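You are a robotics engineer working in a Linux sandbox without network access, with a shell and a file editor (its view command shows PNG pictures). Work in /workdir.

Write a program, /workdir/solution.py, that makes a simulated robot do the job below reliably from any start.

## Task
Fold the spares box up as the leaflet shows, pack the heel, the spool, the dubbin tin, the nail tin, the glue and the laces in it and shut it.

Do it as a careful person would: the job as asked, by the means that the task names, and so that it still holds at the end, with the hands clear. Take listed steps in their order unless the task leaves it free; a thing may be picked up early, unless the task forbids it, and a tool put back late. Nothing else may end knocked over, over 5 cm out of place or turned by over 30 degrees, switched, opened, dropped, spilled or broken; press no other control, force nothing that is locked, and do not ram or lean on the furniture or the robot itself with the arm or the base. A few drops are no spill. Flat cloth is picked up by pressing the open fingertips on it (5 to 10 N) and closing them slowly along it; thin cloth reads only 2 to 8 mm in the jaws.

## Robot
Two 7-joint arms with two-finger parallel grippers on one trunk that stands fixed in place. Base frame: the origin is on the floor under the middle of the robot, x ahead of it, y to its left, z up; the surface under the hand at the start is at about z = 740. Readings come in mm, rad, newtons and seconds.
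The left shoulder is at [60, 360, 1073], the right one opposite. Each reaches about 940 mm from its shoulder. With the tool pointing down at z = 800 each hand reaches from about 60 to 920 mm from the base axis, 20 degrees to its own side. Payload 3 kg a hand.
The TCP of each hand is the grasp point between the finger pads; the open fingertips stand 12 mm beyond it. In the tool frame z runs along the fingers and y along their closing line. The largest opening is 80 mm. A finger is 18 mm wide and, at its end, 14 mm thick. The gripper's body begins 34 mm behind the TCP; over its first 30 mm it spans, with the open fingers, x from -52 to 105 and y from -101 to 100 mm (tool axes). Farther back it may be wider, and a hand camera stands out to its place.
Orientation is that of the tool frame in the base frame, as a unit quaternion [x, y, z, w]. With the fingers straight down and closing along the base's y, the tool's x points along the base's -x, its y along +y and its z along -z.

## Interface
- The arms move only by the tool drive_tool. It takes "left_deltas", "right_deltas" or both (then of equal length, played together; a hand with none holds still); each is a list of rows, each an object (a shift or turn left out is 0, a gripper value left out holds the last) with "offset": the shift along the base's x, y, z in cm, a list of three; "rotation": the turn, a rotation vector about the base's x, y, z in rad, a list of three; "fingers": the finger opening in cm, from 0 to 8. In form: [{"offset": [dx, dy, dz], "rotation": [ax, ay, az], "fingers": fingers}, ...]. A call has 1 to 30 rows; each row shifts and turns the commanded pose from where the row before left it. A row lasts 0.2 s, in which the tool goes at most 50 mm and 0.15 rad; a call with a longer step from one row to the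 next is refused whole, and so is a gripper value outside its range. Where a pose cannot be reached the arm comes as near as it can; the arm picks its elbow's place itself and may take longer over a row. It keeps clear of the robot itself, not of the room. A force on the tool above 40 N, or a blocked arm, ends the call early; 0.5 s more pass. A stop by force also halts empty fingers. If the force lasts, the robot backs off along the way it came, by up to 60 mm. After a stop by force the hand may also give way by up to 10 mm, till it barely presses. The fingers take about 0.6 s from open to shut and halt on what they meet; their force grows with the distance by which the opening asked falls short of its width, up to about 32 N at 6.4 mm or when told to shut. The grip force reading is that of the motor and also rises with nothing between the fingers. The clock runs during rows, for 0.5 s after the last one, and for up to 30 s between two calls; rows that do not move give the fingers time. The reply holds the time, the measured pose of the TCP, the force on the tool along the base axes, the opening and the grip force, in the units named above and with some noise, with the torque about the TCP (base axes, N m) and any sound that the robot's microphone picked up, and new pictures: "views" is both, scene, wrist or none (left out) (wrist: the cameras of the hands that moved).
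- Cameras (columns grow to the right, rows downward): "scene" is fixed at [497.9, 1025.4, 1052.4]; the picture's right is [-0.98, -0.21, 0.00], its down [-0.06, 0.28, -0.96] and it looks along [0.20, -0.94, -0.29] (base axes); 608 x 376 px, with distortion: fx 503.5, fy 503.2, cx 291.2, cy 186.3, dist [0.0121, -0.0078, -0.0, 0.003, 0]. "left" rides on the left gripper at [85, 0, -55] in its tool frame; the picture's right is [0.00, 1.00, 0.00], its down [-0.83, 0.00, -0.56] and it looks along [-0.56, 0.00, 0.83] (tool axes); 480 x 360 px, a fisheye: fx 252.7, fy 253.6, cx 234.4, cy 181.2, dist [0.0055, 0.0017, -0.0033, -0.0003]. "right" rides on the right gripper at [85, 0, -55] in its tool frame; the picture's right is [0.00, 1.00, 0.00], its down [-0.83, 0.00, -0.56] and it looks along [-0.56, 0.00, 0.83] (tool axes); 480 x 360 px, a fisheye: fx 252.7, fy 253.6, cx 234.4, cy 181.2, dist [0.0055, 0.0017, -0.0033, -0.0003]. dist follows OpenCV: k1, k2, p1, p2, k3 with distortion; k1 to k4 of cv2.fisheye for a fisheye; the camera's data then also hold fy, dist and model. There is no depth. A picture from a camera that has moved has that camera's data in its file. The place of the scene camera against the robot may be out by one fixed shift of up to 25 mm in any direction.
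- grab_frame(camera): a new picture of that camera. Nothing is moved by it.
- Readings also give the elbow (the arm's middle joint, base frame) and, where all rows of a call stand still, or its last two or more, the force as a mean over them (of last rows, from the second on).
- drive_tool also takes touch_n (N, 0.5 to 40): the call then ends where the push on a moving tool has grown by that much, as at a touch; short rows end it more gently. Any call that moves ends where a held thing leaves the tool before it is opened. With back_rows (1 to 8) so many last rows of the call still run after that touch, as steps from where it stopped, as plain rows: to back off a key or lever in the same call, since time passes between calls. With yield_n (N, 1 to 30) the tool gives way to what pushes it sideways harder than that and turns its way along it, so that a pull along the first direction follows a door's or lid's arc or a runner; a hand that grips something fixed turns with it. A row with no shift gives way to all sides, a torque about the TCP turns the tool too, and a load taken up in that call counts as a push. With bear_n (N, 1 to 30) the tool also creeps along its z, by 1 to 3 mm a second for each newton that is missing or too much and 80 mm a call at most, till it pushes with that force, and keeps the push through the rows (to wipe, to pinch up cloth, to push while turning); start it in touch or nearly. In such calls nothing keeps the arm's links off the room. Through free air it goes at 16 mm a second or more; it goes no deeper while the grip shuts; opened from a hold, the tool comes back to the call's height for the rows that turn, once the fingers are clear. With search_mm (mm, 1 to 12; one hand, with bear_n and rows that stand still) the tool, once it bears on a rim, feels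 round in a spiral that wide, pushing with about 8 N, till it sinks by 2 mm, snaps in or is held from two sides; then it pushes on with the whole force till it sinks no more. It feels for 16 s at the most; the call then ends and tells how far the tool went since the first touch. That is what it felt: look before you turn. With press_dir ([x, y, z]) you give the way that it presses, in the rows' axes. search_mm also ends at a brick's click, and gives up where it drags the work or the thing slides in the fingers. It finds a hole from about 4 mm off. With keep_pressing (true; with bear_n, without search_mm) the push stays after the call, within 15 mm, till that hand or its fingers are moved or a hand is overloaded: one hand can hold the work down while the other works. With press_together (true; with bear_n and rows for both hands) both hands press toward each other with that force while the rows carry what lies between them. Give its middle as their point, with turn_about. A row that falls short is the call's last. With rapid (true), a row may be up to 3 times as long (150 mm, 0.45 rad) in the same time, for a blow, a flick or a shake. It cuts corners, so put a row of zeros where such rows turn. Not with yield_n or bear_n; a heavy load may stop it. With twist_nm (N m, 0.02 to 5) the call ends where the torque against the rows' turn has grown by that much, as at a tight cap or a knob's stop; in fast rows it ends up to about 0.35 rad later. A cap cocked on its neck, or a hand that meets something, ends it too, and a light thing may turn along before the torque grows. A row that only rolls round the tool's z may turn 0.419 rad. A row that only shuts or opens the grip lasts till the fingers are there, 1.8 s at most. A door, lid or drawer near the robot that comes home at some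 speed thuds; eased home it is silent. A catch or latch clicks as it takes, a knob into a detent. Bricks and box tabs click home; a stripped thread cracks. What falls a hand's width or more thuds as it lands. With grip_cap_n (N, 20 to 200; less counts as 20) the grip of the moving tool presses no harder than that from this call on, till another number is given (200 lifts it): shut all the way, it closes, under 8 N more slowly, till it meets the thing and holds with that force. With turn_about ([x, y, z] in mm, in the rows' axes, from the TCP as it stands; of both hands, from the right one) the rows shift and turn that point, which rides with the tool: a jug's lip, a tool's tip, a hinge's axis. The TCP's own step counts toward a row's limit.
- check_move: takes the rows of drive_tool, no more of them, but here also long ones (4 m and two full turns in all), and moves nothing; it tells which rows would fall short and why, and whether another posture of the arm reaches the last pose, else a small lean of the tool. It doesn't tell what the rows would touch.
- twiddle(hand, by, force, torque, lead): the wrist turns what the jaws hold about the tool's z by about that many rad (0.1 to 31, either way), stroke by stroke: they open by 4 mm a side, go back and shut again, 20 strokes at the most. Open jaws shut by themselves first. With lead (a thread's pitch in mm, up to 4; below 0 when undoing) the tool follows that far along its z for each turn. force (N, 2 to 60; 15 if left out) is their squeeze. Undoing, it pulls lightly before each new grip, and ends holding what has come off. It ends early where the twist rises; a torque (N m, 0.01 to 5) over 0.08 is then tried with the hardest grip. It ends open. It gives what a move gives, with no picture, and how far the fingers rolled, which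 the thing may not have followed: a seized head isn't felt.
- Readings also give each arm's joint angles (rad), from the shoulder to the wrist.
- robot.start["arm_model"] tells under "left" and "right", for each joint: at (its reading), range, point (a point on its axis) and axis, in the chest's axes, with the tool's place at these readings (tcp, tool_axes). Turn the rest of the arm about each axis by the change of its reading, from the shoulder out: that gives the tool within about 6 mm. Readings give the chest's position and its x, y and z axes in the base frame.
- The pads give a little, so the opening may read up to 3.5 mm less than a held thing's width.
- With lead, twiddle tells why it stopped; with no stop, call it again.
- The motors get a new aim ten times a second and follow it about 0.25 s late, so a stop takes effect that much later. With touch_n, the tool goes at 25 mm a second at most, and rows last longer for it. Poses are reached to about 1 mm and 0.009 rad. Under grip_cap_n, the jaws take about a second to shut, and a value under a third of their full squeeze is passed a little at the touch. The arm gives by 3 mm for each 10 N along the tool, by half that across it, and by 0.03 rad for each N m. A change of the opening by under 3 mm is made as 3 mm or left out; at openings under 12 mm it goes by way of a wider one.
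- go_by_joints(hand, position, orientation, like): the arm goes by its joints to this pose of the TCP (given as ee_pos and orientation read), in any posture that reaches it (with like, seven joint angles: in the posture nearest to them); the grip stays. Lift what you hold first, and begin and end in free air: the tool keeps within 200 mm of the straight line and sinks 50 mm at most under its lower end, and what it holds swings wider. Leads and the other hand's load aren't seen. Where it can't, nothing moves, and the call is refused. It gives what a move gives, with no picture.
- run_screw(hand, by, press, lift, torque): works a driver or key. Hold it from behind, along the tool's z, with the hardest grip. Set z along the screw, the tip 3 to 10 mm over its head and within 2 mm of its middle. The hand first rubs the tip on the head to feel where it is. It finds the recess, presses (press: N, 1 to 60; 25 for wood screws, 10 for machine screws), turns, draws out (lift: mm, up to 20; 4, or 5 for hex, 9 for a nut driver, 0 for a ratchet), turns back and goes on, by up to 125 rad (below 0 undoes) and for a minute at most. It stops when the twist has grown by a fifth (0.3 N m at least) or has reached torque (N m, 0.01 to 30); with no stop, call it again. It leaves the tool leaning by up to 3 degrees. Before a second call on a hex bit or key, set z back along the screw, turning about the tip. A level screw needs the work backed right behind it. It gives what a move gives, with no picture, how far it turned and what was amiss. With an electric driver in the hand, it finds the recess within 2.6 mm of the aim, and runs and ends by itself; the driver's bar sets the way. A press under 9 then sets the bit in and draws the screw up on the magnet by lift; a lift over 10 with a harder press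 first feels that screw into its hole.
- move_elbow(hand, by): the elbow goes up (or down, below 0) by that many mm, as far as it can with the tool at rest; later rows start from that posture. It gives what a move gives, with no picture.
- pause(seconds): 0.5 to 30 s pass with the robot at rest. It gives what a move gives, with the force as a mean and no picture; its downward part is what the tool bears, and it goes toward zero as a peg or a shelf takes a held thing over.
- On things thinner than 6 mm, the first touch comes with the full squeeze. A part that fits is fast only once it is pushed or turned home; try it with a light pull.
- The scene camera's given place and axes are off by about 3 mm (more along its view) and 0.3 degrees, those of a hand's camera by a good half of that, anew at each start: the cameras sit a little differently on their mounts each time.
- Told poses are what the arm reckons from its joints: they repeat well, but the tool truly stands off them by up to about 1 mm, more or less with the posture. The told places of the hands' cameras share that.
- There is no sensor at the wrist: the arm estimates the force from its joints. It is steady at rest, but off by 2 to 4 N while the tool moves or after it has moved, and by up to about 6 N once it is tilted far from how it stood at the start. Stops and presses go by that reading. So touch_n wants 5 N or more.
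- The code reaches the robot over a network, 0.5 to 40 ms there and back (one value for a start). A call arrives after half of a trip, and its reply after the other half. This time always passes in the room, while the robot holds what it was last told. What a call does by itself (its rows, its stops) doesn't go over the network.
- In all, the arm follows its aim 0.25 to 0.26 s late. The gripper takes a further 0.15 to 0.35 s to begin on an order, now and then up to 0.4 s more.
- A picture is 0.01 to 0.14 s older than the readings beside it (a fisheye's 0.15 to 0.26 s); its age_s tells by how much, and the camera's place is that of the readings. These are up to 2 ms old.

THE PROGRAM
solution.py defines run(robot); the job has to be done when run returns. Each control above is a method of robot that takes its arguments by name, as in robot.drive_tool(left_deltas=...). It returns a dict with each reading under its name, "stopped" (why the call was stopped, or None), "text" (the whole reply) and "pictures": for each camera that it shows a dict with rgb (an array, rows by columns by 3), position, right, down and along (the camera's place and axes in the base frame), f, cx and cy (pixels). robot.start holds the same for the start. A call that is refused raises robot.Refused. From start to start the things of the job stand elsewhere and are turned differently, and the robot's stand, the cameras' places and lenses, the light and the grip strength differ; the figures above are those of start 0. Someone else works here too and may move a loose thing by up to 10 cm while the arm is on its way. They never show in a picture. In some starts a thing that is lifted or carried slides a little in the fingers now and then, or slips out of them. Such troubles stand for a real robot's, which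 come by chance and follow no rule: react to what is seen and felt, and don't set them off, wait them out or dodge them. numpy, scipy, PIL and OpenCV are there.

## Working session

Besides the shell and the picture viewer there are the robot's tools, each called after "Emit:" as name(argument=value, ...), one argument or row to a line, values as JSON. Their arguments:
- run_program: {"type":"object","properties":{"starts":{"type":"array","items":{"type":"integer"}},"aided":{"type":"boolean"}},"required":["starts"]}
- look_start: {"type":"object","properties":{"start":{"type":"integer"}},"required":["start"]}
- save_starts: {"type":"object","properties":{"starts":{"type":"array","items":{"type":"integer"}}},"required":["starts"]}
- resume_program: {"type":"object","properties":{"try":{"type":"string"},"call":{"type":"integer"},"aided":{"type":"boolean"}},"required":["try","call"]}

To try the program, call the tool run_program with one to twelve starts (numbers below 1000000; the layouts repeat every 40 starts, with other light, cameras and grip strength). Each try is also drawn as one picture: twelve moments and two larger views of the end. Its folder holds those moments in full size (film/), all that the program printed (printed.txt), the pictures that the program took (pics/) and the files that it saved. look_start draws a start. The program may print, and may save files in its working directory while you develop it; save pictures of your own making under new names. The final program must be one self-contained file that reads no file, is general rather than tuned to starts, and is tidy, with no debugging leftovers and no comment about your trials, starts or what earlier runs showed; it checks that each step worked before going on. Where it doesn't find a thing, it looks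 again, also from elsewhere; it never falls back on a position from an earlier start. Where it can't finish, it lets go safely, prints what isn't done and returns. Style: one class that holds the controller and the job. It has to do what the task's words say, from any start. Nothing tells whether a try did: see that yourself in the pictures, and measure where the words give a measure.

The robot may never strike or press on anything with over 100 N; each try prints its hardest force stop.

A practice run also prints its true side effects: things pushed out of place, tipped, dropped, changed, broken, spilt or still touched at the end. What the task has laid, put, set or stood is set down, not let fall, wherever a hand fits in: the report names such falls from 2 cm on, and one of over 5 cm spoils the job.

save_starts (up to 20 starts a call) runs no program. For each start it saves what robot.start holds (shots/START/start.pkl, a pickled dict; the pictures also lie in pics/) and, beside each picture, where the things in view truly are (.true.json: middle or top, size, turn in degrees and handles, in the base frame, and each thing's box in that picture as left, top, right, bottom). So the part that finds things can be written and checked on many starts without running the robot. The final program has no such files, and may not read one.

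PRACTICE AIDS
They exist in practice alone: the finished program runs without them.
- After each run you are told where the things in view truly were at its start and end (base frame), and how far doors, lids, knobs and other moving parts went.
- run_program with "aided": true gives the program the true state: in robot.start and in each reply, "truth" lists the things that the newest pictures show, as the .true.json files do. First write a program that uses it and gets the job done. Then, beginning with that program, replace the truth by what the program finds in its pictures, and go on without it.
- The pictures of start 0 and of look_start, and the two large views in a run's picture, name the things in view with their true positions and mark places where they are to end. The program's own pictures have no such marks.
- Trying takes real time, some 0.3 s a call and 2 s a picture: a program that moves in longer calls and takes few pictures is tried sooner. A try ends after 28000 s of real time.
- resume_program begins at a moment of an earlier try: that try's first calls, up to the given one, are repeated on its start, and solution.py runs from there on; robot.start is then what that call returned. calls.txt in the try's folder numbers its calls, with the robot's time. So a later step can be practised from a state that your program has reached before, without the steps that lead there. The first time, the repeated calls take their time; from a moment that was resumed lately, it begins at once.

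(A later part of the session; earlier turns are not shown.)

```bash
cd /workdir && wc -l head.py motion.py vision.py job.py dbg.py && cat job.py
```

```text
  298 head.py
  184 motion.py
  289 vision.py
  515 job.py
   82 dbg.py
 1368 total
    # Handling the spares

    def obstacles(self, name):
        """What the hand must keep off when it handles a spare: for each kind, its map of gaps, its height and its slope."""
        spares = [footprint(other, *where) for other, where in self.places.items() if other != name]
        kinds = [(gaps_to(spares), 28, 0), (gaps_to([self.leaflet]) - 6, np.inf, 0.5)]
        if self.shape['inner wall'] > 70:
            outer, inner, lid = (gaps_to([self.outline(*corners)]) for corners in
                                 (((113, 88), (113, -88)), ((109, 81), (109, -77)), ((112, 270), (112, 120))))
            kinds += [(np.maximum(outer, -inner), 52, 0), (lid, np.inf, 0)]
        return kinds

    def outline(self, *half):
        """A figure that is symmetric in u, in the base frame."""
        return self.origin + rim(both_halves(list(half)))[0] @ self.axes.T

    def grasps(self, name):
        """The grasps of a spare, the best first: merit, heading, whether it suits the box, base-frame pose and width."""
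        place, yaw = self.places[name]
        outline, obstacles = np.array(SPARES[name][0], float), self.obstacles(name)
        distance = np.linalg.norm(UNDER_SHOULDER - place)
        beyond = distance - np.clip(distance, 275, REACH)
        inward = (UNDER_SHOULDER - place) / distance * np.copysign(1, beyond)
        options = []
        for twist in range(0, 360, 15 if is_round(name) else 90):
            heading = (yaw + twist + 60) % 360 - 60
            width = np.ptp(outline @ vec(-sin(twist), cos(twist)))
            along = turn(Z, heading)[:, 0]
            lean = np.degrees(np.arcsin(min(abs(beyond) / (WRIST * abs(along @ inward) + 1e-6), 1)))
            if heading < 200 and lean < 50:
                pose = place + grip_height(name) * Z, posture(heading, min(lean, 40), along * np.sign(along @ inward))
                room, suits = hand_room(obstacles, pose[0][None], pose[1], width)[0], lean < 1 and width < 52
                options.append((2 * min(room, 3) + min(room, 10) / 2 + 4 * suits - 0.1 * lean - 0.01 * abs(heading - 90), heading, suits, pose, width))
        return sorted(options, key=lambda option: -option[0])

    def pick(self, name):
        """Grasps a spare and lifts it just clear of the others. Gives the grasp's heading and whether it suits the box."""
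        self.sight(name)
        if not self.grasps(name):
            raise RuntimeError(f'the {name} is out of reach')
        _, heading, suits, pose, width = self.grasps(name)[0]
        pose = self.to_box(pose)
        self.travel({RIGHT: shifted(pose, 54 * Z)}, height=110, jaws=min(width + 16, 80))
        self.move(RIGHT, pose, pace=5, touch_n=8)
        if self.pose(RIGHT)[0][2] > pose[0][2] + 4.5:
            raise RuntimeError(f'a finger landed on something beside the {name}')
        self.stay(RIGHT, 4, jaws=0, grip_cap_n=22)
        if self.opening(RIGHT) < 12:
            raise RuntimeError(f'the {name} was not between the fingers')
        self.holding = name, self.pose(RIGHT)
        self.shift(RIGHT, 30 * Z, pace=15)
        return heading, suits

    def carry(self, *poses):
        self.move(RIGHT, *poses, pace=30)
        if self.opening(RIGHT) < 12:
            raise RuntimeError(f'the {self.holding[0]} slipped out')

    def set_down(self, pose, yaw):
        """Lowers the held spare till it stands, lets go and lifts the hand."""
        name = self.holding[0]
        if not self.move(RIGHT, shifted(pose, 8 * Z), pace=5, touch_n=7):
            self.move(RIGHT, shifted(pose, -2 * Z), pace=3, touch_n=6)
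        if self.pose(RIGHT)[0][2] > pose[0][2] + 11:
            raise RuntimeError(f'the {name} landed on something')
        self.places[name] = self.to_base(pose)[0] * (1, 1, 0) + TABLE * Z, yaw
        self.holding = None
        self.stay(RIGHT, 2, jaws=min(self.opening(RIGHT) + 9, 80))
        self.shift(RIGHT, 100 * Z)

    def work_area(self, *goals):
        """The distance of each cell of the map from where the blank and the fingers pass on the way to goals and at the last."""
        swept = both_halves([(168, 350), (168, -175), (115, -175), (115, -203)])
        worked = both_halves([(220, 350), (220, -110), (170, -185), (115, -185), (115, -210), (35, -210), (35, -297)])
        stops = [(self.shape['x'], self.shape['y'], self.shape['yaw'])] + [(*goal, 0) for goal in goals]
        stations = [(swept, station) for leg in zip(stops, stops[1:]) for station in np.linspace(*leg, 17)] + [(worked, stops[-1])]
        return gaps_to([np.array(outline) @ turn(Z, yaw)[:2, :2].T + (x, y) for outline, (x, y, yaw) in stations])

    def parking_place(self, name, heading, axes, keep_off):
        """A free patch toward the table's end for the held spare, with finger room for it and its neighbours: its place and turn."""
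        obstacles, needed = self.obstacles(name), []
        for other in set(self.places) - {name}:
            for _, _, _, (place, other_axes), width in self.grasps(other)[:1]:
                needed += [place + tip @ other_axes.T for tip in fingertips(width)]
        ground = np.minimum.reduce([obstacles[0][0], gaps_to(needed) + 3, distance_from(self.clutter), keep_off - 9])
        spots = MAP[::2, ::2][((ground > 15) & (MAP[..., 1] < -100) & (np.linalg.norm(MAP - UNDER_SHOULDER, axis=2) < REACH - 5))[::2, ::2]]
        grips, narrow = spots + grip_height(name) * Z, np.ptp(SPARES[name][0], axis=0).min()
        options = []
        for spin in np.arange(0, 181, 30) - heading if len(spots) else ():
            yaw, tool = (heading if is_round(name) else self.places[name][1]) + spin, turn(Z, spin) @ axes
            room = np.minimum.reduce([sample(ground, cell_of(spots[:, None] + footprint(name, 0, yaw))).min(axis=1),
                                      hand_room(obstacles, grips, tool, self.opening(RIGHT) - 4), hand_room(obstacles, grips, posture(yaw), narrow),
                                      hand_range(grips, tool)])
            cost = (0.5 * spots[:, 1] + 0.15 * np.linalg.norm(spots - self.places[name][0], axis=1) + 0.05 * abs(spin + heading - 90)
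                    + 2 * np.maximum(10 - room, 0) + 100 * np.maximum(4 - room, 0))
            options += [(cost.min(), room[cost.argmin()], spots[cost.argmin()], spin)]
        _, room, spot, spin = min(options, key=lambda option: option[0], default=(0, -np.inf, 0, 0))
        if room < 0:
            raise RuntimeError(f'there is no room to put the {name} aside')
        return spot, spin

    def park(self, name, heading, keep_off):
        """Takes the held spare out in front of the box and sets it down out of the way."""
        (u, v, z), axes = self.pose(RIGHT)
        spot, spin = self.parking_place(name, heading, self.axes @ axes, keep_off)
        there = self.to_box((spot, axes))[0] + z * Z, turn(Z, spin) @ axes
        over = z + 36 * self.in_tray(u, v)
        self.carry((vec(u, v, over), axes), (vec(u, min(v, -138), over), axes), (vec(u, min(v, -138), z), axes), there)
        self.set_down(shifted(there, -30 * Z), self.places[name][1] + spin)

    def in_tray(self, u, v):
        return self.shape['inner wall'] > 70 and abs(u) < 113 and abs(v) < 88

    def persist(self, action, tries=6):
        """Runs an action again, after drawing the hands back and looking at the box, as long as it is cut short."""
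        for remaining in reversed(range(tries)):
            try:
                return action()
            except RuntimeError:
                if not remaining:
                    raise
                self.withdraw()
                self.locate({})

    def clear_work_area(self, goals):
        """Moves the spares that lie on the blank or in its way aside."""
        keep_off = self.work_area(*goals)

        def in_the_way(name):
            return sample(keep_off, cell_of(footprint(name, *self.places[name]))[None]).min() < 7

        def move_aside(name):
            self.park(name, self.pick(name)[0], keep_off)
            self.sight(name)
            if in_the_way(name):
                raise RuntimeError(f'the {name} is still in the way')

        for name in SPARES:
            if name not in self.places:
                self.sight(name)
        for name in sorted(filter(in_the_way, SPARES), key=lambda each: self.places[each][0][1]):
            self.persist(lambda: move_aside(name))

    def pack(self, name):
        """Carries a spare low over the table, over the wall and down to its place in the box."""
        slot, yaw = SPARES[name][2:]
        heading, suits = self.pick(name)
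        if not suits:
            self.park(name, heading, gaps_to([self.outline((400, 350), (400, -110))]))
            heading, suits = self.pick(name)
        if not suits:
            raise RuntimeError(f"the {name} can't be held so that it fits its place")
        (u, v, low), axes = self.pose(RIGHT)
        goal = vec(*slot, grip_height(name) + CARD), posture(yaw)
        high, inside, entry = low + 36, goal[0][2] + 25, min(slot[1], -23)
        if self.in_tray(u, v):
            way = [(u, v, high), (*slot, high)]
        else:
            way = [(u, min(v, -138), low), (slot[0], -138, low), (slot[0], -138, high), (slot[0], entry, high), (slot[0], entry, inside)]
        self.carry((vec(*way[0]), axes), *((vec(*point), goal[1]) for point in way[1:] + [(*slot, inside)]))
        self.set_down(goal, self.places[name][1] + yaw - heading)
        self.sight(name)
        place = self.to_box((self.places[name][0], np.eye(3)))[0]
        if np.linalg.norm(place[:2] - slot) > 12:
            raise RuntimeError(f'the {name} is not in its place')

    # Folding

    def step(self, what, action, done, *outcomes):
        """Does a step and looks at the box, again and again, till done says that the step has worked."""
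        for _ in range(5):
            try:
                action()
            except RuntimeError as trouble:
                print(f'While trying to {what}: {trouble}')
                self.withdraw()
            self.locate(*outcomes)
            if done(self.shape):
                return
        raise RuntimeError(f"couldn't {what}")

    def hold_down(self, hand, spot):
        """Pins the bottom to the table with shut fingertips, the hand leaning to its own side."""
        self.travel({hand: at(vec(*spot, 12), posture(-90 * SIDE[hand], 20, V * SIDE[hand]))}, jaws=0)
        self.shift(hand, -25 * Z, pace=2, touch_n=5)
        self.press(hand, 18)

    def slide(self, grips, goal):
        """Takes the box to goal and squares it up, the hands holding it in the poses given."""
        if np.linalg.norm(self.origin[:2] - goal) > 5 or abs(self.shape['yaw']) > 2:
            stations = [(self.origin + (vec(*goal, TABLE) - self.origin) * share, turn(Z, self.shape['yaw'] * (1 - share)))
                        for share in np.linspace(0, 1, 9)[1:]]
            self.drive({hand: [self.to_box((origin + axes @ place, axes @ tool)) for origin, axes in stations]
                        for hand, (place, tool) in grips.items()}, pace=8, swing=0.03, rest=1)
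            self.origin, self.axes = stations[-1]
            self.shape.update(x=goal[0], y=goal[1], yaw=0.0)

    def clamp_ears(self, name):
        """Squeezes one side's ears between a pad of each hand. Gives the hands' poses as a function of the ears' angles."""
        su = 1 if name == 'far' else -1
        begin = {LEFT: self.shape[f'{name} back ear'], RIGHT: self.shape[f'{name} front ear']}
        lift = dict.fromkeys(SIDE, 0)

        def on_ear(hand, angle, squeeze):
            out = V * SIDE[hand]
            point = arc(vec(su * 144, 0, 1.5) + out * 83.3, out, max(angle, begin[hand] * (begin[hand] > 5)), EAR - squeeze)
            return pad(point + lift[hand] * Z, out, 50)

        def ways(angles, squeeze):
            return {hand: [on_ear(hand, angle, squeeze) for angle in angles] for hand in SIDE}

        self.travel({hand: shifted(on_ear(hand, 0, -4.5), 6 * Z) for hand in SIDE}, jaws=50)
        for hand in SIDE:
            beside = on_ear(hand, 0, -4.5)
            on_table = self.move(hand, shifted(beside, -4 * Z), pace=2, touch_n=5)
            lift[hand] = max((self.pose(hand)[0] - beside[0])[2], -0.6) + 0.1 if on_table else -2.0
        self.drive(ways([0], -4.5), pace=8, rest=2)
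        idle, squeeze = self.force(LEFT) - self.force(RIGHT), 3.0
        while squeeze < 14:
            self.drive(ways([0], squeeze), pace=2.5, rest=2)
            missing = 18 - (self.force(LEFT) - self.force(RIGHT) - idle) @ V / 2
            if missing < 1.5:
                return lambda angles: ways(angles, squeeze)
            squeeze += min(missing / 2.5, 3)
        raise RuntimeError('the pads found no edge to bite on')

    def unclamp(self):
        self.drive({hand: [shifted(self.pose(hand), V * side * 28)] for hand, side in SIDE.items()}, pace=8)

    def slide_blank(self, goal):
        """Takes the flat blank to goal, clamped by a pair of ears that both arms reach with ease."""
        def strain(su):
            pads = [(hand, vec(144 * su, 168 * side, 0)) for hand, side in SIDE.items()]
            return max(abs(np.linalg.norm((place - SHOULDER[hand])[:2]) - 550)
                       for hand, point in pads for place in (self.origin + self.axes @ point, vec(*goal, 0) + point))

        lifted = max(self.shape['near front ear'], self.shape['near back ear']) > 5
        ways = self.clamp_ears('far' if lifted or strain(1) < strain(-1) else 'near')([4])
        self.drive(ways, pace=2.5)
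        self.slide({hand: way[0] for hand, way in ways.items()}, goal)
        self.unclamp()

    def peel_ears(self, name, goal):
        """With the blank at goal, clamps one side's ears and lifts their ends by friction."""
        def placed(shape):
            return np.hypot(shape['x'] - goal[0], shape['y'] - goal[1]) < 10 and abs(shape['yaw']) < 4

        if not placed(self.shape):
            self.step('slide the blank', lambda: self.slide_blank(goal), placed, {})
        ways = self.clamp_ears(name)
        self.drive(ways([4]), pace=2.5)
        self.drive(ways(np.linspace(5, 38, 26)), rest=3)
        self.unclamp()

    def fold_ears(self, hand):
        """Wedges the fingers under the ears on the hand's side and folds them far over, so that they spring back upright."""
        sv, holder = SIDE[hand], LEFT if hand == RIGHT else RIGHT
        out = V * sv
        self.hold_down(holder, (0, -42 * sv))
        for su, name in ((-1, 'near'), (1, 'far')):
            if self.shape[f"{name} {'back' if sv > 0 else 'front'} ear"] > 75:
                continue

            def ways(angles):
                return [wedge(vec(su * 133, 83.3 * sv, 1.5), out, EAR - np.interp(angle, (14, 45), (1, 0)), -90 * sv, angle, 12,
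                              np.interp(angle, (12, 30, 70), (4, 9, 18))) for angle in angles]

            self.travel({hand: shifted(ways([12])[0], out * 8)}, height=110, jaws=0)
            self.move(hand, *ways((12, 20, 30, 40, 50, 60, 70, 78)), pace=6)
            self.move(hand, *ways(np.linspace(89, 165, 8)), pace=10, rest=20 if sv > 0 else 2)
            self.move(hand, *ways(np.linspace(148, 80, 5)), pace=14)
            self.shift(hand, out * 20 + 60 * Z)
        self.travel({hand: at(vec(0, 240 * sv, 150), posture(-45 * sv))})

    def raise_side(self, su):
        """Starts a side by pushing on its ear's edge, then wedges it upright."""
        hand, out = LEFT if su > 0 else RIGHT, U * su
        self.hold_down(*((RIGHT, (-20, 0)) if su > 0 else (LEFT, (25, 35))))

        def on_ear(angle, gap=0):
            edge = arc(vec(su * 111.5, su * 81, 1.5), out, angle, 50.5 + gap, -np.interp(angle, (0, 60), (25, 35)))
            return at(edge + out * FINGER, posture(0, 12, V * su))

        def under(angle):
            return wedge(vec(su * 111.5, su * 45, 1.5), out, 52.7, 0, angle, np.interp(angle, (40, 90), (18, 10)), np.interp(angle, (18, 60), (8, 12)))

        self.travel({hand: on_ear(0, 10)}, height=120, jaws=0)
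        self.move(hand, *map(on_ear, np.linspace(0, 60, 11)), pace=6, rest=2)
        self.move(hand, on_ear(40, 10), on_ear(20, 25), pace=12)
        self.move(hand, shifted(under(18), out * 12 + 25 * Z), shifted(under(18), out * 8))
        self.move(hand, *map(under, (18, 25, 30, 40, 50, 60, 70, 78, 85, 92, 96)), pace=6, rest=10)
        self.shift(hand, out * 50, pace=12)
        self.travel({hand: at(vec(su * 100, su * 240, 150), posture(-45 * su))})

    def raise_front(self):
        """Tilts the blank by an ear to get the fingers under the front's end, and pushes the front wall upright."""
        crease, grip = vec(0, -86.5, 1.5), arc(vec(111.5, 81, 1.5), U, self.shape['far side'], 32, -38)

        def tilted(angle):
            corner, axes = vec(-108, -197, 0), turn(vec(-0.1, 1, 0), -angle)
            return corner + axes @ (grip - corner), axes @ posture(0)

        self.pinch(LEFT, tilted(0))
        self.slide(self.pinches, self.work_place())
        self.move(LEFT, *map(tilted, (7, 14, 21)), pace=8)
        self.travel({RIGHT: flank(vec(0, -208, 34), -V, -90, 50)}, jaws=0)
        self.shift(RIGHT, -14 * Z, pace=4, touch_n=6)
        self.shift(RIGHT, 26 * V, pace=8)
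        self.move(LEFT, *map(tilted, (14, 7, 2)), pace=6)
        self.let_go(LEFT)
        self.hold_down(LEFT, (25, 35))
        self.move(RIGHT, *(wedge(crease, -V, 109, -90, *point) for point in ((16, 50, 14), (22, 45, 17), (30, 38, 22))), pace=5)
        self.move(RIGHT, *(flank(arc(crease, -V, angle, radius), -V, -90, lean) for angle, radius, lean in
                           ((35, 80, 35), (50, 75, 35), (70, 73, 28), (85, 73, 20), (96, 73, 15))), pace=8, rest=16)
        self.shift(RIGHT, -75 * V + 10 * Z, pace=12)
        self.shift(RIGHT, -30 * V + 60 * Z)

    def close_sides(self):
        """Drags both sides upright by an ear each, and leaves the left hand's body bearing on the back ears."""
        def on_back_ear(angle, up):
            return at(arc(vec(110.5, 86, 1.5), U, angle, 50.5, -38.5) + up * Z, turn(U, -8) @ posture(-90, np.clip(92 - angle, 0, 22), U), vec(-3, 72, -34))

        def on_front_ear(angle, up):
            return at(arc(vec(-110.5, -84, 1.5), -U, angle, 50.5, -38.5) + up * Z, posture(90, 20, -U), vec(0, 3, 12))

        self.travel({LEFT: on_back_ear(45, 5)}, height=120, jaws=0)
        self.travel({RIGHT: on_front_ear(45, 5)}, height=120, jaws=0)
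        for angles in ((45, 50, 55, 60), (65, 70, 75), (80, 86, 92)):
            self.drive({LEFT: [on_back_ear(angle, np.interp(angle, (45, 50, 80, 92), (2, -2, -3.5, -2.5))) for angle in angles],
                        RIGHT: [on_front_ear(angle, np.interp(angle, (45, 50, 70, 92), (2, -1.5, -2, 1))) for angle in angles]},
                       pace=4, swing=0.04, rest=2)
        self.press(LEFT, 20)
        self.shift(RIGHT, -10 * U + 25 * Z, pace=10)
        self.move(RIGHT, (vec(-83, -120, 105), self.pose(RIGHT)[1]), (vec(-60, -205, 125), posture(60)))

    def roll_front(self):
        """Rolls the inner wall over the front ears, with one finger on it and the other behind the front wall."""
        def inner_finger(v, z, opening, lean):
            return *at(vec(0, v, z), posture(0, lean, -V), TIP + V * opening / 2), opening

        if self.shape['inner wall'] < 25:
            way = [(-190, 66, 50, 12), (-135, 72, 50, 12), (-105, 84, 50, 12), (-80, 88, 52, 12), (-54, 80, 56, 12), (-37, 62, 56, 10)]
        else:
            way = [(-80, 84, 80, 35), (-24, 84, 80, 35), (-30, 74, 68, 31), (-37, 62, 57, 25)]
        self.travel({RIGHT: inner_finger(*way[0])[:2]}, height=125, jaws=way[0][2], grip_cap_n=200)
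        self.move(RIGHT, *(inner_finger(*point) for point in way[1:] + [(-36, 47, 54, 5)]), pace=6)
        self.move(RIGHT, *(inner_finger(*point) for point in ((-44, 34, 45, 0), (-53, 29, 36, -2), (-59, 27, 28.5, -3))), pace=3, rest=2)

    def squeeze_front(self):
        """Squeezes the inner wall to the front wall, rocking the jaws till its tabs are over their slots."""
        def outer_finger(opening, lean):
            return *at(vec(0, -88.5, 22), posture(0, lean, -V), TIP - V * opening / 2), opening

        for opening, lean in ((22, -2), (17, 1), (12, 4)):
            self.move(RIGHT, outer_finger(opening, lean), pace=1.5, swing=0.02, rest=1)
        self.stay(RIGHT, 2, jaws=0)
        for lean in (8, -6, 0) * 4:
            self.move(RIGHT, outer_finger(self.opening(RIGHT) - 1, lean)[:2], pace=1.5, swing=0.03, rest=2)
            if self.opening(RIGHT) < 10:
                break
        self.move(RIGHT, outer_finger(9, 0)[:2], swing=0.03, rest=2)
        self.shift(RIGHT, -10 * Z, pace=1.5, touch_n=20)

    def lock_front(self):
        """Closes the sides, rolls the front over their ears and presses its tabs home with the palm till they click."""
        self.close_sides()
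        self.roll_front()
        self.clicked = False
        for push in (26, 30, 33):
            self.squeeze_front()
            self.stay(RIGHT, 3, jaws=22)
            self.move(RIGHT, (vec(0, -83, 28), posture(0)), pace=3)
            self.shift(RIGHT, -20 * Z, pace=1.5, touch_n=push)
            if self.clicked:
                break
        self.stay(RIGHT, 2, jaws=40)
        self.move(RIGHT, at(vec(0, -85, 75), posture(0)), at(vec(0, -200, 150), posture(0)))

    def drag_tray(self, yaw, goal):
        """Takes the tray by its front wall and slides it to goal."""
        self.pinch(RIGHT, (vec(0, -83, 40), posture(yaw)))
        self.slide(self.pinches, goal)

    def loosen_lid(self, x):
        """Draws the tray to the middle, tips it to get under the lid, and creases the back wall so that the lid floats."""
        def tipped(angle):
            edge, axes = vec(0, -88, 0), turn(U, angle)
            return edge + axes @ (vec(0, -83, 40) - edge), axes @ posture(0)

        def under(share):
            return wedge(arc(arc(BACK_CREASE, V, 37 * share, WALL), V, 64 * share, LID), V, TUCK, -90, 70 * share, 35, 22)

        self.drag_tray(0, (x, 0))
        self.move(RIGHT, tipped(7), tipped(14), swing=0.03, rest=2)
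        self.travel({LEFT: shifted(under(0.15), 35 * V)}, height=120, jaws=0)
        self.move(LEFT, under(0.15), pace=10)
        self.move(RIGHT, tipped(7), tipped(0), swing=0.03, rest=2)
        self.move(LEFT, *map(under, np.linspace(0.23, 1, 10)), pace=10, rest=17)
        self.move(LEFT, *map(under, np.linspace(0.88, 0.3, 6)), pace=15)
        self.shift(LEFT, 70 * V - 10 * Z, pace=15)
        self.let_go(RIGHT)

    def fold_tuck(self, x, hand, crease, out, yaw, most, spot, holder_axes):
        """Puts the fingers under a wing or the flap of the floating lid, pins the lid and folds that tuck over to most."""
        holder = LEFT if hand == RIGHT else RIGHT

        def ways(angles):
            return [wedge(crease, out, TUCK, yaw, angle, np.interp(angle, (40, 100), (25, 15)), np.interp(angle, (25, 70, 95, 150), (12, 12, 9, 12))) for angle in angles]

        if np.linalg.norm(self.origin[:2] - (x, 0)) > 18:
            self.drag_tray(0, (x, 0))
            self.let_go(RIGHT)
        under = flank(crease + out * (TUCK - 7) + 17 * sin(25) * Z, out, yaw, 25)
        self.travel({hand: shifted(under, out * 22 + 3 * Z)}, height=120, jaws=0)
        self.move(hand, under, pace=8)
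        self.travel({holder: at(vec(*spot, 45), holder_axes)}, height=110, jaws=0)
        self.move(holder, at(vec(*spot, 6), holder_axes), pace=5)
        self.press(holder, 21)
        self.move(hand, *ways((30, 35, 40, 50, 60, 70, 78)), pace=5)
        self.move(hand, *ways(np.linspace(78, most, 8)[1:]), pace=9, rest=22)
        self.move(hand, *ways(np.linspace(most, 70, 6)[1:]), pace=14)
        self.shift(hand, out * 15 + 70 * Z)
        self.release(holder)
        self.shift(holder, 70 * Z)

    def raise_back(self):
        """Slides the tray well onto the table and stands the back wall up, the right hand holding the tray."""
        self.drag_tray(180, (max(self.origin[0], self.table_edge + 135), 0))
        self.travel({LEFT: shifted(under_lid(11, 0, 35, 20), 45 * V)}, height=230, jaws=0)
        self.move(LEFT, *(under_lid(*point) for point in
                          ((11, 0, 35, 20), (20, 5, 35, 20), (30, 10, 35, 20), (40, 13, 35, 20), (50, 15, 35, 22), (60, 17, 32, 22),
                           (70, 18, 28, 22), (80, 19, 25, 22), (90, 20, 22, 22))), pace=10, rest=15)
        self.move(LEFT, under_lid(70, 12, 28, 22), under_lid(50, 5, 35, 22), pace=15)
        self.shift(LEFT, 50 * V, pace=15)
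        self.let_go(RIGHT)

    def shut(self):
        """The left hand brings the lid down while the right holds the box, then tucks the springy flap in, which keeps it shut."""
        self.travel({RIGHT: at(vec(0, -78, 76), posture(90, 53, -V))}, jaws=60)
        self.shift(RIGHT, -20 * Z, pace=3, touch_n=5)
        self.press(RIGHT, 18)
        now = self.shape['back wall'] + self.shape['lid']
        way = [(11, 0, 40, 12), (30, 2, 40, 12), (45, 5, 40, 14), (60, 8, 35, 20), (75, 10, 30, 24), (90, 18, 30, 24)]
        way = way[max(sum(point[0] + point[1] < now for point in way) - 1, 0):] + [(90, 30, 30, 24), (90, 42, 30, 24)]
        self.travel({LEFT: shifted(under_lid(*way[0]), 45 * V)}, height=270, jaws=0)
        self.move(LEFT, *(under_lid(*point) for point in way), pace=12)
        self.move(LEFT, *(on_lid(46, 137, yaw, 30) for yaw in (-90, -60, -30, 0)), on_lid(40, 120, 0, 33, 40), on_lid(38, 110, 0, 33, 80),
                  on_lid(35, 60, 0, 33, 80), astride(32, 8), astride(28, 6), astride(28), pace=8, rest=2)
        self.shift(RIGHT, 9 * Z, rest=1)
        self.release(RIGHT, -45 * V)
        start = on_flap(28, 40)
        self.move(RIGHT, (vec(0, -135, start[0][2]), start[1]), start)
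        way = ((28, 55), (28, 70), (28, 85), (27, 106), (22, 106), (17, 106), (15, 107, 25), (13, 107, 20), (11, 107, 16))
        self.drive({LEFT: [astride(point[0]) for point in way], RIGHT: [on_flap(*point) for point in way]}, pace=3, rest=2)
        self.shift(RIGHT, -40 * V + 10 * Z, pace=10)
        self.move(LEFT, *map(astride, (7, 3, -1, -4)), pace=3, rest=10)
        self.shift(LEFT, 8 * V + 5 * Z, pace=3)
        self.shift(LEFT, 10 * V + 20 * Z, pace=4)
        self.shift(LEFT, 100 * V + 140 * Z)

    # The job

    def work_place(self):
        """Where the box is folded: both arms reach all its panels there, clear of the leaflet."""
        return min(np.clip(self.table_edge + 160, 526, 560), self.leaflet[:, 0].min() - 240), 110.0

    def fold_box(self):
        x, y = self.work_place()
        backed = max(x, self.table_edge + 152)
        goals = (backed, y - 1.5 * max(backed - 606, 0)), (x, y)
        self.clear_work_area(goals)
        self.locate({})
        for name, goal in zip(('near', 'far'), goals):
            ears = [f'{name} front ear', f'{name} back ear']
            self.step(f'lift the {name} ears', lambda: self.peel_ears(name, goal),
                      lambda shape: min(shape[ear] for ear in ears) > 9, dict.fromkeys(ears, 14))
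        for hand, end in ((RIGHT, 'front'), (LEFT, 'back')):
            ears = [f'near {end} ear', f'far {end} ear']
            self.step(f'fold the {end} ears', lambda: self.fold_ears(hand),
                      lambda shape: min(shape[ear] for ear in ears) > 75, dict.fromkeys(ears, 90), {ears[0]: 90})
        for su, name in ((1, 'far side'), (-1, 'near side')):
            self.step(f'raise the {name}', lambda: self.raise_side(su), lambda shape: shape[name] > 44, {name: 53})
        self.step('raise the front wall', self.raise_front, lambda shape: shape['front wall'] > 35, {'front wall': 48, 'wall top': 2})
        self.step('lock the front wall', self.lock_front,
                  lambda shape: min(shape[name] for name in ('front wall', 'near side', 'far side')) > 80, TRAY, SPRUNG)
        self.shape.update(TRAY)
        self.settled.update(TRAY)
        far = min(max(x, self.table_edge + 112), self.leaflet[:, 0].min() - 265)
        near = min(np.clip(far, 505, 560), self.leaflet[:, 0].min() - 195)
        self.step('loosen the lid', lambda: self.loosen_lid(near), lambda shape: shape['back wall'] + shape['lid'] > 8, {'back wall': 15, 'lid': 0})
        for name, rests, tuck in (('near wing', 95, (near, RIGHT, vec(-107, 250, 1.5), -U, 0, 172, (58, 215), posture(0, 20, U))),
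                                  ('far wing', 95, (far, LEFT, vec(107, 245, 1.5), U, 0, 172, (-56, 192), posture(-90, 25, -V))),
                                  ('flap', 60, (far, LEFT, vec(0, 303, 1.5), V, -90, 105, (0, 200), posture(90, 25, -V)))):
            self.step(f'fold the {name}', lambda: self.fold_tuck(*tuck), lambda shape: shape[name] > rests - 10, {name: rests, 'lid': 0})
            self.settled.add(name)
        self.step('raise the back wall', self.raise_back, lambda shape: shape['back wall'] > 28, {'back wall': 43, 'lid': 6})

    def run(self):
        stages = [('find the things', self.survey), ('fold the box', self.fold_box)]
        stages += [(f'pack the {name}', lambda name=name: self.persist(lambda: self.pack(name))) for name in SPARES]
        stages += [('look at the box', lambda: self.locate({})),
                   ('shut the box', lambda: self.step('shut the lid', self.shut, lambda shape: shape['back wall'] > 80 and shape['back wall'] + shape['lid'] > 172,
                                                      {'back wall': 88, 'lid': 93, 'flap': 86}))]
        for index, (_, stage) in enumerate(stages):
            try:
                stage()
            except (RuntimeError, self.robot.Refused) as trouble:
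                print(f"Stopped: {trouble}. Not done: {', '.join(what for what, _ in stages[index:])}.")
                self.withdraw()
                return
        print('The box is folded, packed and shut.')


def run(robot):
    BoxPacker(robot).run()
```

```bash
cd /workdir && cat head.py motion.py
```

```text
"""Folds the spares box up from its flat blank, packs the six spares and shuts the lid.

Lengths are in mm, angles in degrees. Most poses are given in the box's frame: its origin lies on the
table under the middle of the bottom, u runs away from the robot, v toward the lid and z up.
"""
from contextlib import suppress

import cv2
import numpy as np
from scipy.spatial.transform import Rotation

LEFT, RIGHT = 'left', 'right'
SIDE = {LEFT: 1, RIGHT: -1}
U, V, Z = np.eye(3)
TABLE = 740.0
CARD = 3.0
TIP = 12 * Z
FINGER = 8.5
SHOULDER = {hand: np.array([60.0, 360.0 * side, 1073.0]) for hand, side in SIDE.items()}
UNDER_SHOULDER = SHOULDER[RIGHT] * (1, 1, 0) + TABLE * Z
REACH = 785.0
WRIST, WRIST_OFFSET, WRIST_RANGE = 210.0, 88.0, (207.0, 714.0)
HAND_HULL = np.array([(x, y, -34) for x in (-20, 20) for y in range(-100, 101, 10)]
                     + [(x, y, -115) for x in (-20, 20) for y in (-101, -50, 50, 101)]
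                     + [(x, y, z) for x, z in ((95, -48), (110, -77), (-52, -45), (-36, -45)) for y in (-15, 0, 15)]
                     + [(50, 0, -140), (-50, 0, -140), (0, 90, -140), (0, -50, -140)])


def vec(*parts):
    return np.array(parts, float)


def sin(angle):
    return np.sin(np.radians(angle))


def cos(angle):
    return np.cos(np.radians(angle))


def turn(axis, angle):
    return Rotation.from_rotvec(axis / np.linalg.norm(axis) * np.radians(angle)).as_matrix()


def both_halves(half):
    return half + [(-u, v) for u, v in reversed(half)]


def blank_panels():
    """The blank as it lies flat: for each panel its parent, a point of its crease, the way it points, its outline."""
    tabs = [(105.5, -197.3), (78, -197.3), (75, -200.3), (45, -200.3), (42, -197.3)]
    panels = {
        'bottom': (None, (0, 0), None, both_halves([(111.5, 86.5), (111.5, -86.5)])),
        'front wall': ('bottom', (0, -86.5), -V, both_halves([(111, -86.5), (111, -139.5)])),
        'wall top': ('front wall', (0, -139.5), -V, both_halves([(109, -139.5), (109, -146.5)])),
        'inner wall': ('wall top', (0, -146.5), -V, both_halves([(108, -146.5)] + tabs)),
        'back wall': ('bottom', (0, 86.5), V, both_halves([(111, 86.5), (111, 139.5)])),
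        'lid': ('back wall', (0, 139.5), V, both_halves([(107, 139.5), (107, 303)])),
        'flap': ('lid', (0, 303), V, both_halves([(101.5, 303), (90.5, 347.6)])),
    }
    wing = [(107, 145), (121, 151), (133, 163), (144, 178), (151.5, 197), (151.5, 279.5), (107, 296)]
    ear = [(114.5, 83.3), (162.2, 83.3), (162.2, 123), (152.5, 143), (114.5, 143)]
    side = [(111.5, -84), (164.2, -84), (164.2, 84), (111.5, 84)]
    for name, su in (('near', -1), ('far', 1)):
        panels[f'{name} wing'] = ('lid', (su * 107, 0), su * U, [(su * u, v) for u, v in wing])
        panels[f'{name} side'] = ('bottom', (su * 111.5, 0), su * U, [(su * u, v) for u, v in side])
        for end, sv in (('front', -1), ('back', 1)):
            panels[f'{name} {end} ear'] = (f'{name} side', (0, sv * 83.3), sv * V, [(su * u, sv * v) for u, v in ear])
    return panels


def rim(outline, spacing=9.0):
    """Points along an outline, its corners among them, and the outward normal at each (zero at a corner)."""
    corners = np.array(outline, float)
    following = np.roll(corners, -1, axis=0)
    winding = np.sign(np.sum(corners[:, 0] * following[:, 1] - corners[:, 1] * following[:, 0]))
    points, normals = [], []
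    for a, b in zip(corners, following):
        length = np.linalg.norm(b - a)
        count = int(np.ceil(length / spacing))
        for i in range(count):
            points.append([*(a + (b - a) * i / count), 0])
            normals.append(np.cross([*(b - a), 0], Z) * winding / length * (i > 0))
    return np.array(points), np.array(normals)


PANELS = blank_panels()
RIMS = {name: rim(panel[3]) for name, panel in PANELS.items()}
RIM_ENDS = np.cumsum([len(points) for points, _ in RIMS.values()])[:-1]


def folded(shape):
    """The rims of the folded blank in the base frame: the under face, the upper face and the outward normals."""
    placing, under, upper, normals = {}, [], [], []
    for name, (parent, crease, out, _) in PANELS.items():
        if parent is None:
            axes, origin = turn(Z, shape['yaw']), vec(shape['x'], shape['y'], TABLE)
        else:
            axes, origin = placing[parent]
            hinge, bend = vec(*crease, CARD / 2), turn(vec(out[1], -out[0], 0), shape[name])
            axes, origin = axes @ bend, origin + axes @ (hinge - bend @ hinge)
        placing[name] = axes, origin
        under.append(origin + RIMS[name][0] @ axes.T)
        upper.append(under[-1] + CARD * axes[:, 2])
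        normals.append(RIMS[name][1] @ axes.T)
    return np.vstack(under), np.vstack(upper), np.vstack(normals)


def project(picture, points, mount):
    """Pixels of base-frame points in a hand camera's fisheye picture; mount is the camera's shift and turn."""
    axes = np.array([picture['right'], picture['down'], picture['along']])
    seen = ((points - picture['position']) @ axes.T - mount[:3]) @ Rotation.from_rotvec(np.radians(mount[3:])).as_matrix()
    radius = np.hypot(seen[..., 0], seen[..., 1]) + 1e-9
    angle = np.arctan2(radius, seen[..., 2])
    scale = angle * np.polyval([*picture['dist'][::-1], 1], np.minimum(angle ** 2, 2)) / radius
    return seen[..., :2] * scale[..., None] * (picture['f'], picture['fy']) + (picture['cx'], picture['cy'])


def fill(size, polygons):
    mask = np.zeros(size, np.uint8)
    for polygon in polygons:
        cv2.fillPoly(mask, [np.round(polygon * 8).astype(np.int32)], 1, shift=3)
    return mask > 0


def distance_from(mask):
    """For each cell of the table's map, how far the nearest cell of a mask is."""
    return np.minimum(cv2.distanceTransform((~mask).astype(np.uint8), cv2.DIST_L2, 5), 500) * CELL


def gaps_to(outlines):
    """For each cell of the table's map, how far outside all outlines it is; below zero inside one."""
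    mask = fill(MAP.shape[:2], map(cell_of, outlines))
    return distance_from(mask) - distance_from(~mask)


def cell_of(points):
    """Where points lie in the table's map, as column and row."""
    return (points[..., 1::-1] - MAP[0, 0, 1::-1]) / CELL


def sample(image, pixels):
    pixels = pixels.astype(np.float32)
    return cv2.remap(image.astype(np.float32), pixels[..., 0], pixels[..., 1], cv2.INTER_LINEAR)


def descend(cost, start, steps, halvings):
    """Pattern search over the entries of start that steps names; gives the least cost and where it is."""
    best, least = dict(start), cost(start)
    for level in range(halvings + 1):
        improved = True
        while improved:
            improved = False
            for key, step in steps.items():
                for sign in (1, -1):
                    while True:
                        trial = {**best, key: best[key] + sign * step / 2 ** level}
                        value = cost(trial)
                        if value >= least:
                            break
                        best, least, improved = trial, value, True
    return least, best


CREASES = [name for name in PANELS if name != 'bottom']
TRAY = {'front wall': 90, 'wall top': 80, 'inner wall': 99, 'near side': 89, 'far side': 89,
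        'near front ear': 90, 'far front ear': 90, 'near back ear': 93, 'far back ear': 93}
SPRUNG = {'front wall': 47, 'wall top': 45, 'inner wall': 54, 'near side': 58, 'far side': 58}
CELL = 2.0
MAP = np.dstack([*np.meshgrid(np.arange(240, 1100, CELL), np.arange(-600, 760, CELL), indexing='ij'), np.full((430, 680), TABLE)])


def round_outline(diameter):
    return [(diameter / 2 * cos(angle), diameter / 2 * sin(angle)) for angle in range(0, 360, 20)]


# For each spare: its outline, the heights between which its colour shows, and its place and the hand's yaw in the box.
CARTON = [(30, 15), (-30, 15), (-30, -15), (30, -15)]
HEEL = [(26.5, 25), (-7, 25), (-17, 21.5), (-24, 14), (-26.5, 5), (-26.5, -5), (-24, -14), (-17, -21.5), (-7, -25), (26.5, -25)]
SPARES = {
    'heel': (HEEL, (0, 16), (0, 42), 90),
    'glue': (CARTON, (0, 18), (-62, 40), 90),
    'laces': (CARTON, (0, 18), (62, 40), 90),
    'dubbin tin': (round_outline(47), (0, 17), (-50, -33), 90),
    'nail tin': (round_outline(47), (0, 17), (50, -33), 90),
    'spool': (round_outline(36), (22, 22), (0, -23), 0),
}


def footprint(name, place, yaw):
    return place + rim(SPARES[name][0])[0] @ turn(Z, yaw).T


def is_round(name):
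    return len(SPARES[name][0]) > len(HEEL)


def grip_height(name):
    return SPARES[name][1][1] / 2 + 11.5


def fingertips(width):
    """The outlines, in the tool's frame, of the fingertips that stand open around a spare."""
    return [TIP + rim([(x, sign * (width / 2 + y)) for x, y in ((-9, 8), (9, 8), (9, 21), (-9, 21))])[0] for sign in (1, -1)]


def hand_room(obstacles, places, axes, width):
    """For each place, the least gap between the obstacles and the right hand that stands open there around a spare."""
    knuckles = [(x, sign * (width / 2 + 34), -24) for x in (-10, 10) for sign in (1, -1)]
    points = np.vstack([*fingertips(width), knuckles, HAND_HULL]) @ axes.T
    heights = points[:, 2] + places[0, 2] - TABLE
    gaps = [sample(gaps, cell_of(places[:, None] + (points - slope * heights[:, None] * U)[heights < top]).clip(0)).min(axis=1)
            for gaps, top, slope in obstacles]
    return np.minimum(np.min(gaps, axis=0), 5 * heights.min())


def hand_range(places, axes):
    """For each place, by how much the right arm's wrist is inside the range that it covers with ease."""
    distance = np.linalg.norm((places - WRIST * axes[:, 2] - UNDER_SHOULDER)[:, :2], axis=1)
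    return np.minimum(distance - 320, REACH + 5 - distance)


def posture(yaw, lean=0, toward=U):
    """Fingers down. At yaw 0 the jaws close along v and the camera faces the robot; the hand's top leans toward."""
    return turn(np.cross(Z, toward), lean) @ turn(Z, yaw) @ np.diag([-1.0, 1.0, -1.0])


def within_reach(hand, place, axes):
    """The tool's axes at a base-frame place, leant as little as it takes for the arm to get there."""
    for lean in sorted(range(-20, 21), key=abs):
        leant = turn(np.cross(Z, place - SHOULDER[hand]), lean) @ axes
        x, y, z = (place - SHOULDER[hand]) @ leant
        if WRIST_RANGE[0] < np.hypot(z - WRIST, np.hypot(x, y) - WRIST_OFFSET) < WRIST_RANGE[1]:
            return leant
    return axes


def at(point, axes, part=TIP):
    """The tool's pose that puts a part of the hand at a point."""
    return point - axes @ part, axes


def arc(crease, out, angle, radius, under=0.0):
    """A point of a panel that pointed along out and is folded up by angle, so far under its middle plane."""
    return crease + (out * cos(angle) + Z * sin(angle)) * radius + (out * sin(angle) - Z * cos(angle)) * under


def pad(point, out, opening):
    """The pose with the outer pad's lower edge at a point, tilted just enough for that edge to bite."""
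    return at(point, posture(0, 4.2, out), TIP + posture(0).T @ out * opening / 2)


def flank(point, out, yaw, lean):
    """The pose with the inner flank of the shut fingertips at a point, the hand leaning out."""
    return at(point, posture(yaw, lean, out), TIP - posture(yaw).T @ out * FINGER)


def wedge(crease, out, length, yaw, angle, lean, reach):
    """The pose in which the fingers' flank carries a panel at an angle, their tips reaching so far past its edge."""
    if angle + lean >= 90:
        return flank(arc(crease, out, angle, length - reach, CARD / 2), out, yaw, lean)
    return flank(arc(crease, out, angle, length, CARD / 2) - (out * sin(lean) + Z * cos(lean)) * reach, out, yaw, lean)


def shifted(pose, shift):
    return pose[0] + shift, pose[1]


EAR, WALL, LID, TUCK = 59.7, 53.0, 163.5, 44.5
BACK_CREASE = vec(0, 86.5, 1.5)
LID_CREASE = BACK_CREASE + WALL * Z


def under_lid(back, lid, lean, reach):
    """The left hand's pose that carries the lid's end while the back wall and the lid are folded by these angles."""
    return wedge(arc(BACK_CREASE, V, back, WALL), V, LID, -90, back + lid, lean, reach)


def on_lid(gape, radius, yaw, lean, opening=0):
    """The left hand's pose and opening with a fingertip on the lid, which gapes by that angle."""
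    axes = posture(yaw, lean, V)
    across = (-opening / 2 - 11, -opening / 2) if yaw == 0 else (-11, 11)
    corners = [axes @ vec(x, y, TIP[2]) for x in (-FINGER, FINGER) for y in across]
    lowest = min(corners, key=lambda corner: corner @ (V * sin(gape) + Z * cos(gape)))
    return (arc(LID_CREASE, V, 180 - gape, radius, CARD / 2) - lowest) * (0, 1, 1), axes, opening


def astride(gape, play=1.0):
    """As on_lid, with the other finger behind the back wall, so that the box can't be pushed away."""
    poses = [on_lid(gape, 60, 0, np.interp(gape, (0, 28), (28, 42)), opening) for opening in np.arange(30, 80.1, 0.5)]
    return min(poses, key=lambda pose: abs((pose[0] + pose[1] @ (TIP + V * pose[2] / 2))[1] - 88 - play))


def on_flap(gape, angle, radius=30):
    """The right hand's pose with its fingertips on the flap's outside."""
    return flank(arc(arc(LID_CREASE, V, 180 - gape, LID), V, 180 - gape + angle, radius, CARD / 2), -V, 90, 25)


class BoxPacker:
    def __init__(self, robot):
        self.robot = robot
        self.reading = robot.start
        self.origin, self.axes = TABLE * Z, np.eye(3)
        self.aim = {hand: self.measured(hand) for hand in SIDE}
        self.pressing = set()
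        self.pinches = {}
        self.clicked = False
        self.grey = {}
        self.mount = {hand: np.zeros(6) for hand in SIDE}
        self.shape = None
        self.settled = set()
        self.places = {}
        self.holding = None
        self.table_edge = self.leaflet = self.clutter = None

    # Moving

    def measured(self, hand):
        return np.array(self.reading[f'{hand}_ee_pos']), Rotation.from_quat(self.reading[f'{hand}_orientation']).as_matrix()

    def to_base(self, pose):
        return self.origin + self.axes @ pose[0], self.axes @ pose[1]

    def to_box(self, pose):
        return self.axes.T @ (pose[0] - self.origin), self.axes.T @ pose[1]

    def pose(self, hand):
        return self.to_box(self.aim[hand])

    def force(self, hand):
        return self.axes.T @ self.reading[f'{hand}_ft_force']

    def opening(self, hand):
        return self.reading[f'{hand}_width']

    def missed(self, hand):
        """By how much the hand is off its aim, beyond what the arm gives under its load."""
        (place, axes), (aimed, aimed_axes) = self.measured(hand), self.aim[hand]
        off = np.linalg.norm(place - aimed) + 80 * Rotation.from_matrix(axes @ aimed_axes.T).magnitude()
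        return off - 0.7 * np.linalg.norm(self.force(hand))

    def cut_up(self, stations, pace, swing):
        """Cuts the way through stations into rows. Either gives each hand a base-frame place, axes and an opening or None."""
        rows, last = [], dict(self.aim)
        for station in stations:
            legs = {hand: (place - last[hand][0], Rotation.from_matrix(within_reach(hand, place, axes) @ last[hand][1].T).as_rotvec(), jaws)
                    for hand, (place, axes, jaws) in station.items()}
            count = max(1, *(int(np.ceil(max(np.linalg.norm(shift) / pace, np.linalg.norm(spin) / swing)))
                             for shift, spin, _ in legs.values()))
            rows += [{hand: (last[hand][0] + shift * share, Rotation.from_rotvec(spin * share).as_matrix() @ last[hand][1], jaws)
                      for hand, (shift, spin, jaws) in legs.items()} for share in np.arange(1, count + 1) / count]
            last = rows[-1]
        return rows

    def drive(self, ways, pace=45.0, swing=0.14, jaws=None, rest=0, **options):
        """Takes each hand through its poses, at pace mm and swing rad a row. Tells whether a touch ended the move."""
        stations = [{hand: (*self.to_base(pose), (*pose, jaws)[2]) for hand, pose in zip(ways, poses)} for poses in zip(*ways.values())]
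        rows = self.cut_up(stations, pace, swing)
        still = all(np.allclose(rows[-1][hand][0], self.aim[hand][0]) for hand in ways)
        rows += rows[-1:] * rest
        while rows:
            deltas = {f'{hand}_deltas': [] for hand in ways}
            for row in rows[:30]:
                for hand, (place, axes, opening) in row.items():
                    delta = {'offset': list((place - self.aim[hand][0]) / 10),
                             'rotation': list(Rotation.from_matrix(axes @ self.aim[hand][1].T).as_rotvec())}
                    if opening is not None:
                        delta['fingers'] = opening / 10
                    deltas[f'{hand}_deltas'].append(delta)
                    self.aim[hand] = place, axes
            self.reading = self.robot.drive_tool(**deltas, **options)
            self.clicked |= 'click' in (self.reading.get('heard') or '')
            stop = self.reading['stopped']
            missed = {hand: self.missed(hand) for hand in set(ways) - self.pressing}
            self.aim.update({hand: self.measured(hand) for hand in ways if stop or 'bear_n' in options or missed.get(hand, 0) > 4})
            if not stop:
                if max(missed.values(), default=0) > 14 and not still:
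                    raise RuntimeError(f'the {max(missed, key=missed.get)} hand fell short of its pose')
                rows = rows[30:]
            elif 'touch_n' in options and 'the force on the tool' in stop:
                return True
            elif 'left the tool' in stop and self.holding:
                name, self.holding = self.holding[0], None
                raise RuntimeError(f'the {name} slipped out')
            elif 'left the tool' in stop and not set(self.pinches) & set(ways):
                rows = self.cut_up(rows[int(stop.split('row ')[1].split()[0]):], pace, swing)
            else:
                raise RuntimeError(stop)
        return False

    def move(self, hand, *poses, **options):
        return self.drive({hand: poses}, **options)

    def shift(self, hand, shift, **options):
        return self.move(hand, shifted(self.pose(hand), shift), **options)

    def stay(self, hand, rows, **options):
        self.shift(hand, 0, rest=rows, **options)

    def travel(self, goals, height=130.0, **options):
        """Takes hands up, across and down to their goals. A lone hand crosses in its own lane, clear of the other."""
        for hand in self.pressing & set(goals):
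            self.release(hand)
        ways = {}
        for hand, (place, axes) in goals.items():
            start, start_axes = self.pose(hand)
            top, side = max(height, place[2]), SIDE[hand]
            yaws = [(np.degrees(np.arctan2(-each[1, 0], -each[0, 0])) + 180 + 45 * side) % 360 - 180 - 45 * side
                    for each in (start_axes, axes)]
            if abs(yaws[1] - yaws[0]) > 120:
                halfway = posture(np.mean(yaws))
            else:
                halfway = Rotation.from_matrix([start_axes, axes]).mean().as_matrix()
            begin, end = vec(*start[:2], max(top, start[2])), vec(*place[:2], top)
            corners = [begin.copy(), end.copy()]
            if len(goals) == 1 and np.linalg.norm((place - start)[:2]) > 70 and abs(place[0] - start[0]) > 40:
                lane = side * self.pose(LEFT if hand == RIGHT else RIGHT)[0][1] + 260
                for corner in corners:
                    corner[1] = side * max(lane, side * corner[1])
            way = [(begin, start_axes, None), (corners[0], start_axes), (sum(corners) / 2, halfway), (corners[1], axes), (end, axes), (place, axes)]
            ways[hand] = way
        moving = [i for i in range(6) if i in (2, 3, 5) or any(
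            np.linalg.norm(way[i][0] - (way[i - 1] if i else self.pose(hand))[0]) > 1 for hand, way in ways.items())]
        self.drive({hand: [way[i] for i in moving] for hand, way in ways.items()}, **options)

    def press(self, hand, newtons):
        """Bears straight down and keeps the push up while the other hand works."""
        self.stay(hand, 3, bear_n=newtons, keep_pressing=True, press_dir=[0, 0, -1])
        self.pressing.add(hand)

    def release(self, hand, way=30 * Z):
        self.shift(hand, way, rest=1)
        self.aim[hand] = self.measured(hand)
        self.pressing.discard(hand)

    def pinch(self, hand, pose):
        """Grips an upright panel from above, and notes where so that it can be put back."""
        self.travel({hand: pose}, jaws=34)
        self.stay(hand, 3, jaws=0, grip_cap_n=200)
        self.pinches[hand] = pose
        if self.opening(hand) < 1.5:
            raise RuntimeError('the card is not between the fingers')

    def let_go(self, hand):
        self.stay(hand, 3, jaws=34)
        del self.pinches[hand]
        self.shift(hand, 85 * Z)

    def untwist(self, hand):
        """Brings an elbow that has crept round back over its arm, the hand staying where it is."""
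        angles = self.reading[f'{hand}_joint angles']
        if abs(angles[2]) > 0.45:
            like = [angles[0] + angles[2], 0, 0, angles[3], 0, angles[5], angles[6]]
            with suppress(self.robot.Refused):
                self.reading = self.robot.go_by_joints(hand=hand, position=self.reading[f'{hand}_ee_pos'],
                                                       orientation=self.reading[f'{hand}_orientation'], like=like)
                self.aim[hand] = self.measured(hand)

    def withdraw(self):
        """Puts back what is held, and draws both hands out from under any panel and up."""
        if self.holding and self.opening(RIGHT) > 12:
            with suppress(RuntimeError):
                self.travel({RIGHT: shifted(self.holding[1], 30 * Z)}, height=95, pace=30)
                self.move(RIGHT, shifted(self.holding[1], -2 * Z), pace=4, touch_n=6)
        self.holding = None
        for hand in sorted(SIDE, key=lambda each: each in self.pressing or each in self.pinches):
            if hand in self.pinches:
                if self.opening(hand) > 1.5:
                    with suppress(RuntimeError):
                        self.move(hand, self.pinches[hand], pace=6, swing=0.03)
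                with suppress(RuntimeError):
                    self.let_go(hand)
            if self.pose(hand)[0][2] < 125:
                with suppress(RuntimeError):
                    if hand in self.pressing:
                        self.release(hand)
                    self.stay(hand, 3, jaws=min(self.opening(hand) + 10, 80))
                    self.shift(hand, -self.pose(hand)[1][:, 2] * 60, pace=12)
                with suppress(RuntimeError):
                    self.shift(hand, V * SIDE[hand] * 40 + Z * max(150 - self.pose(hand)[0][2], 0))
        self.pressing.clear()
```

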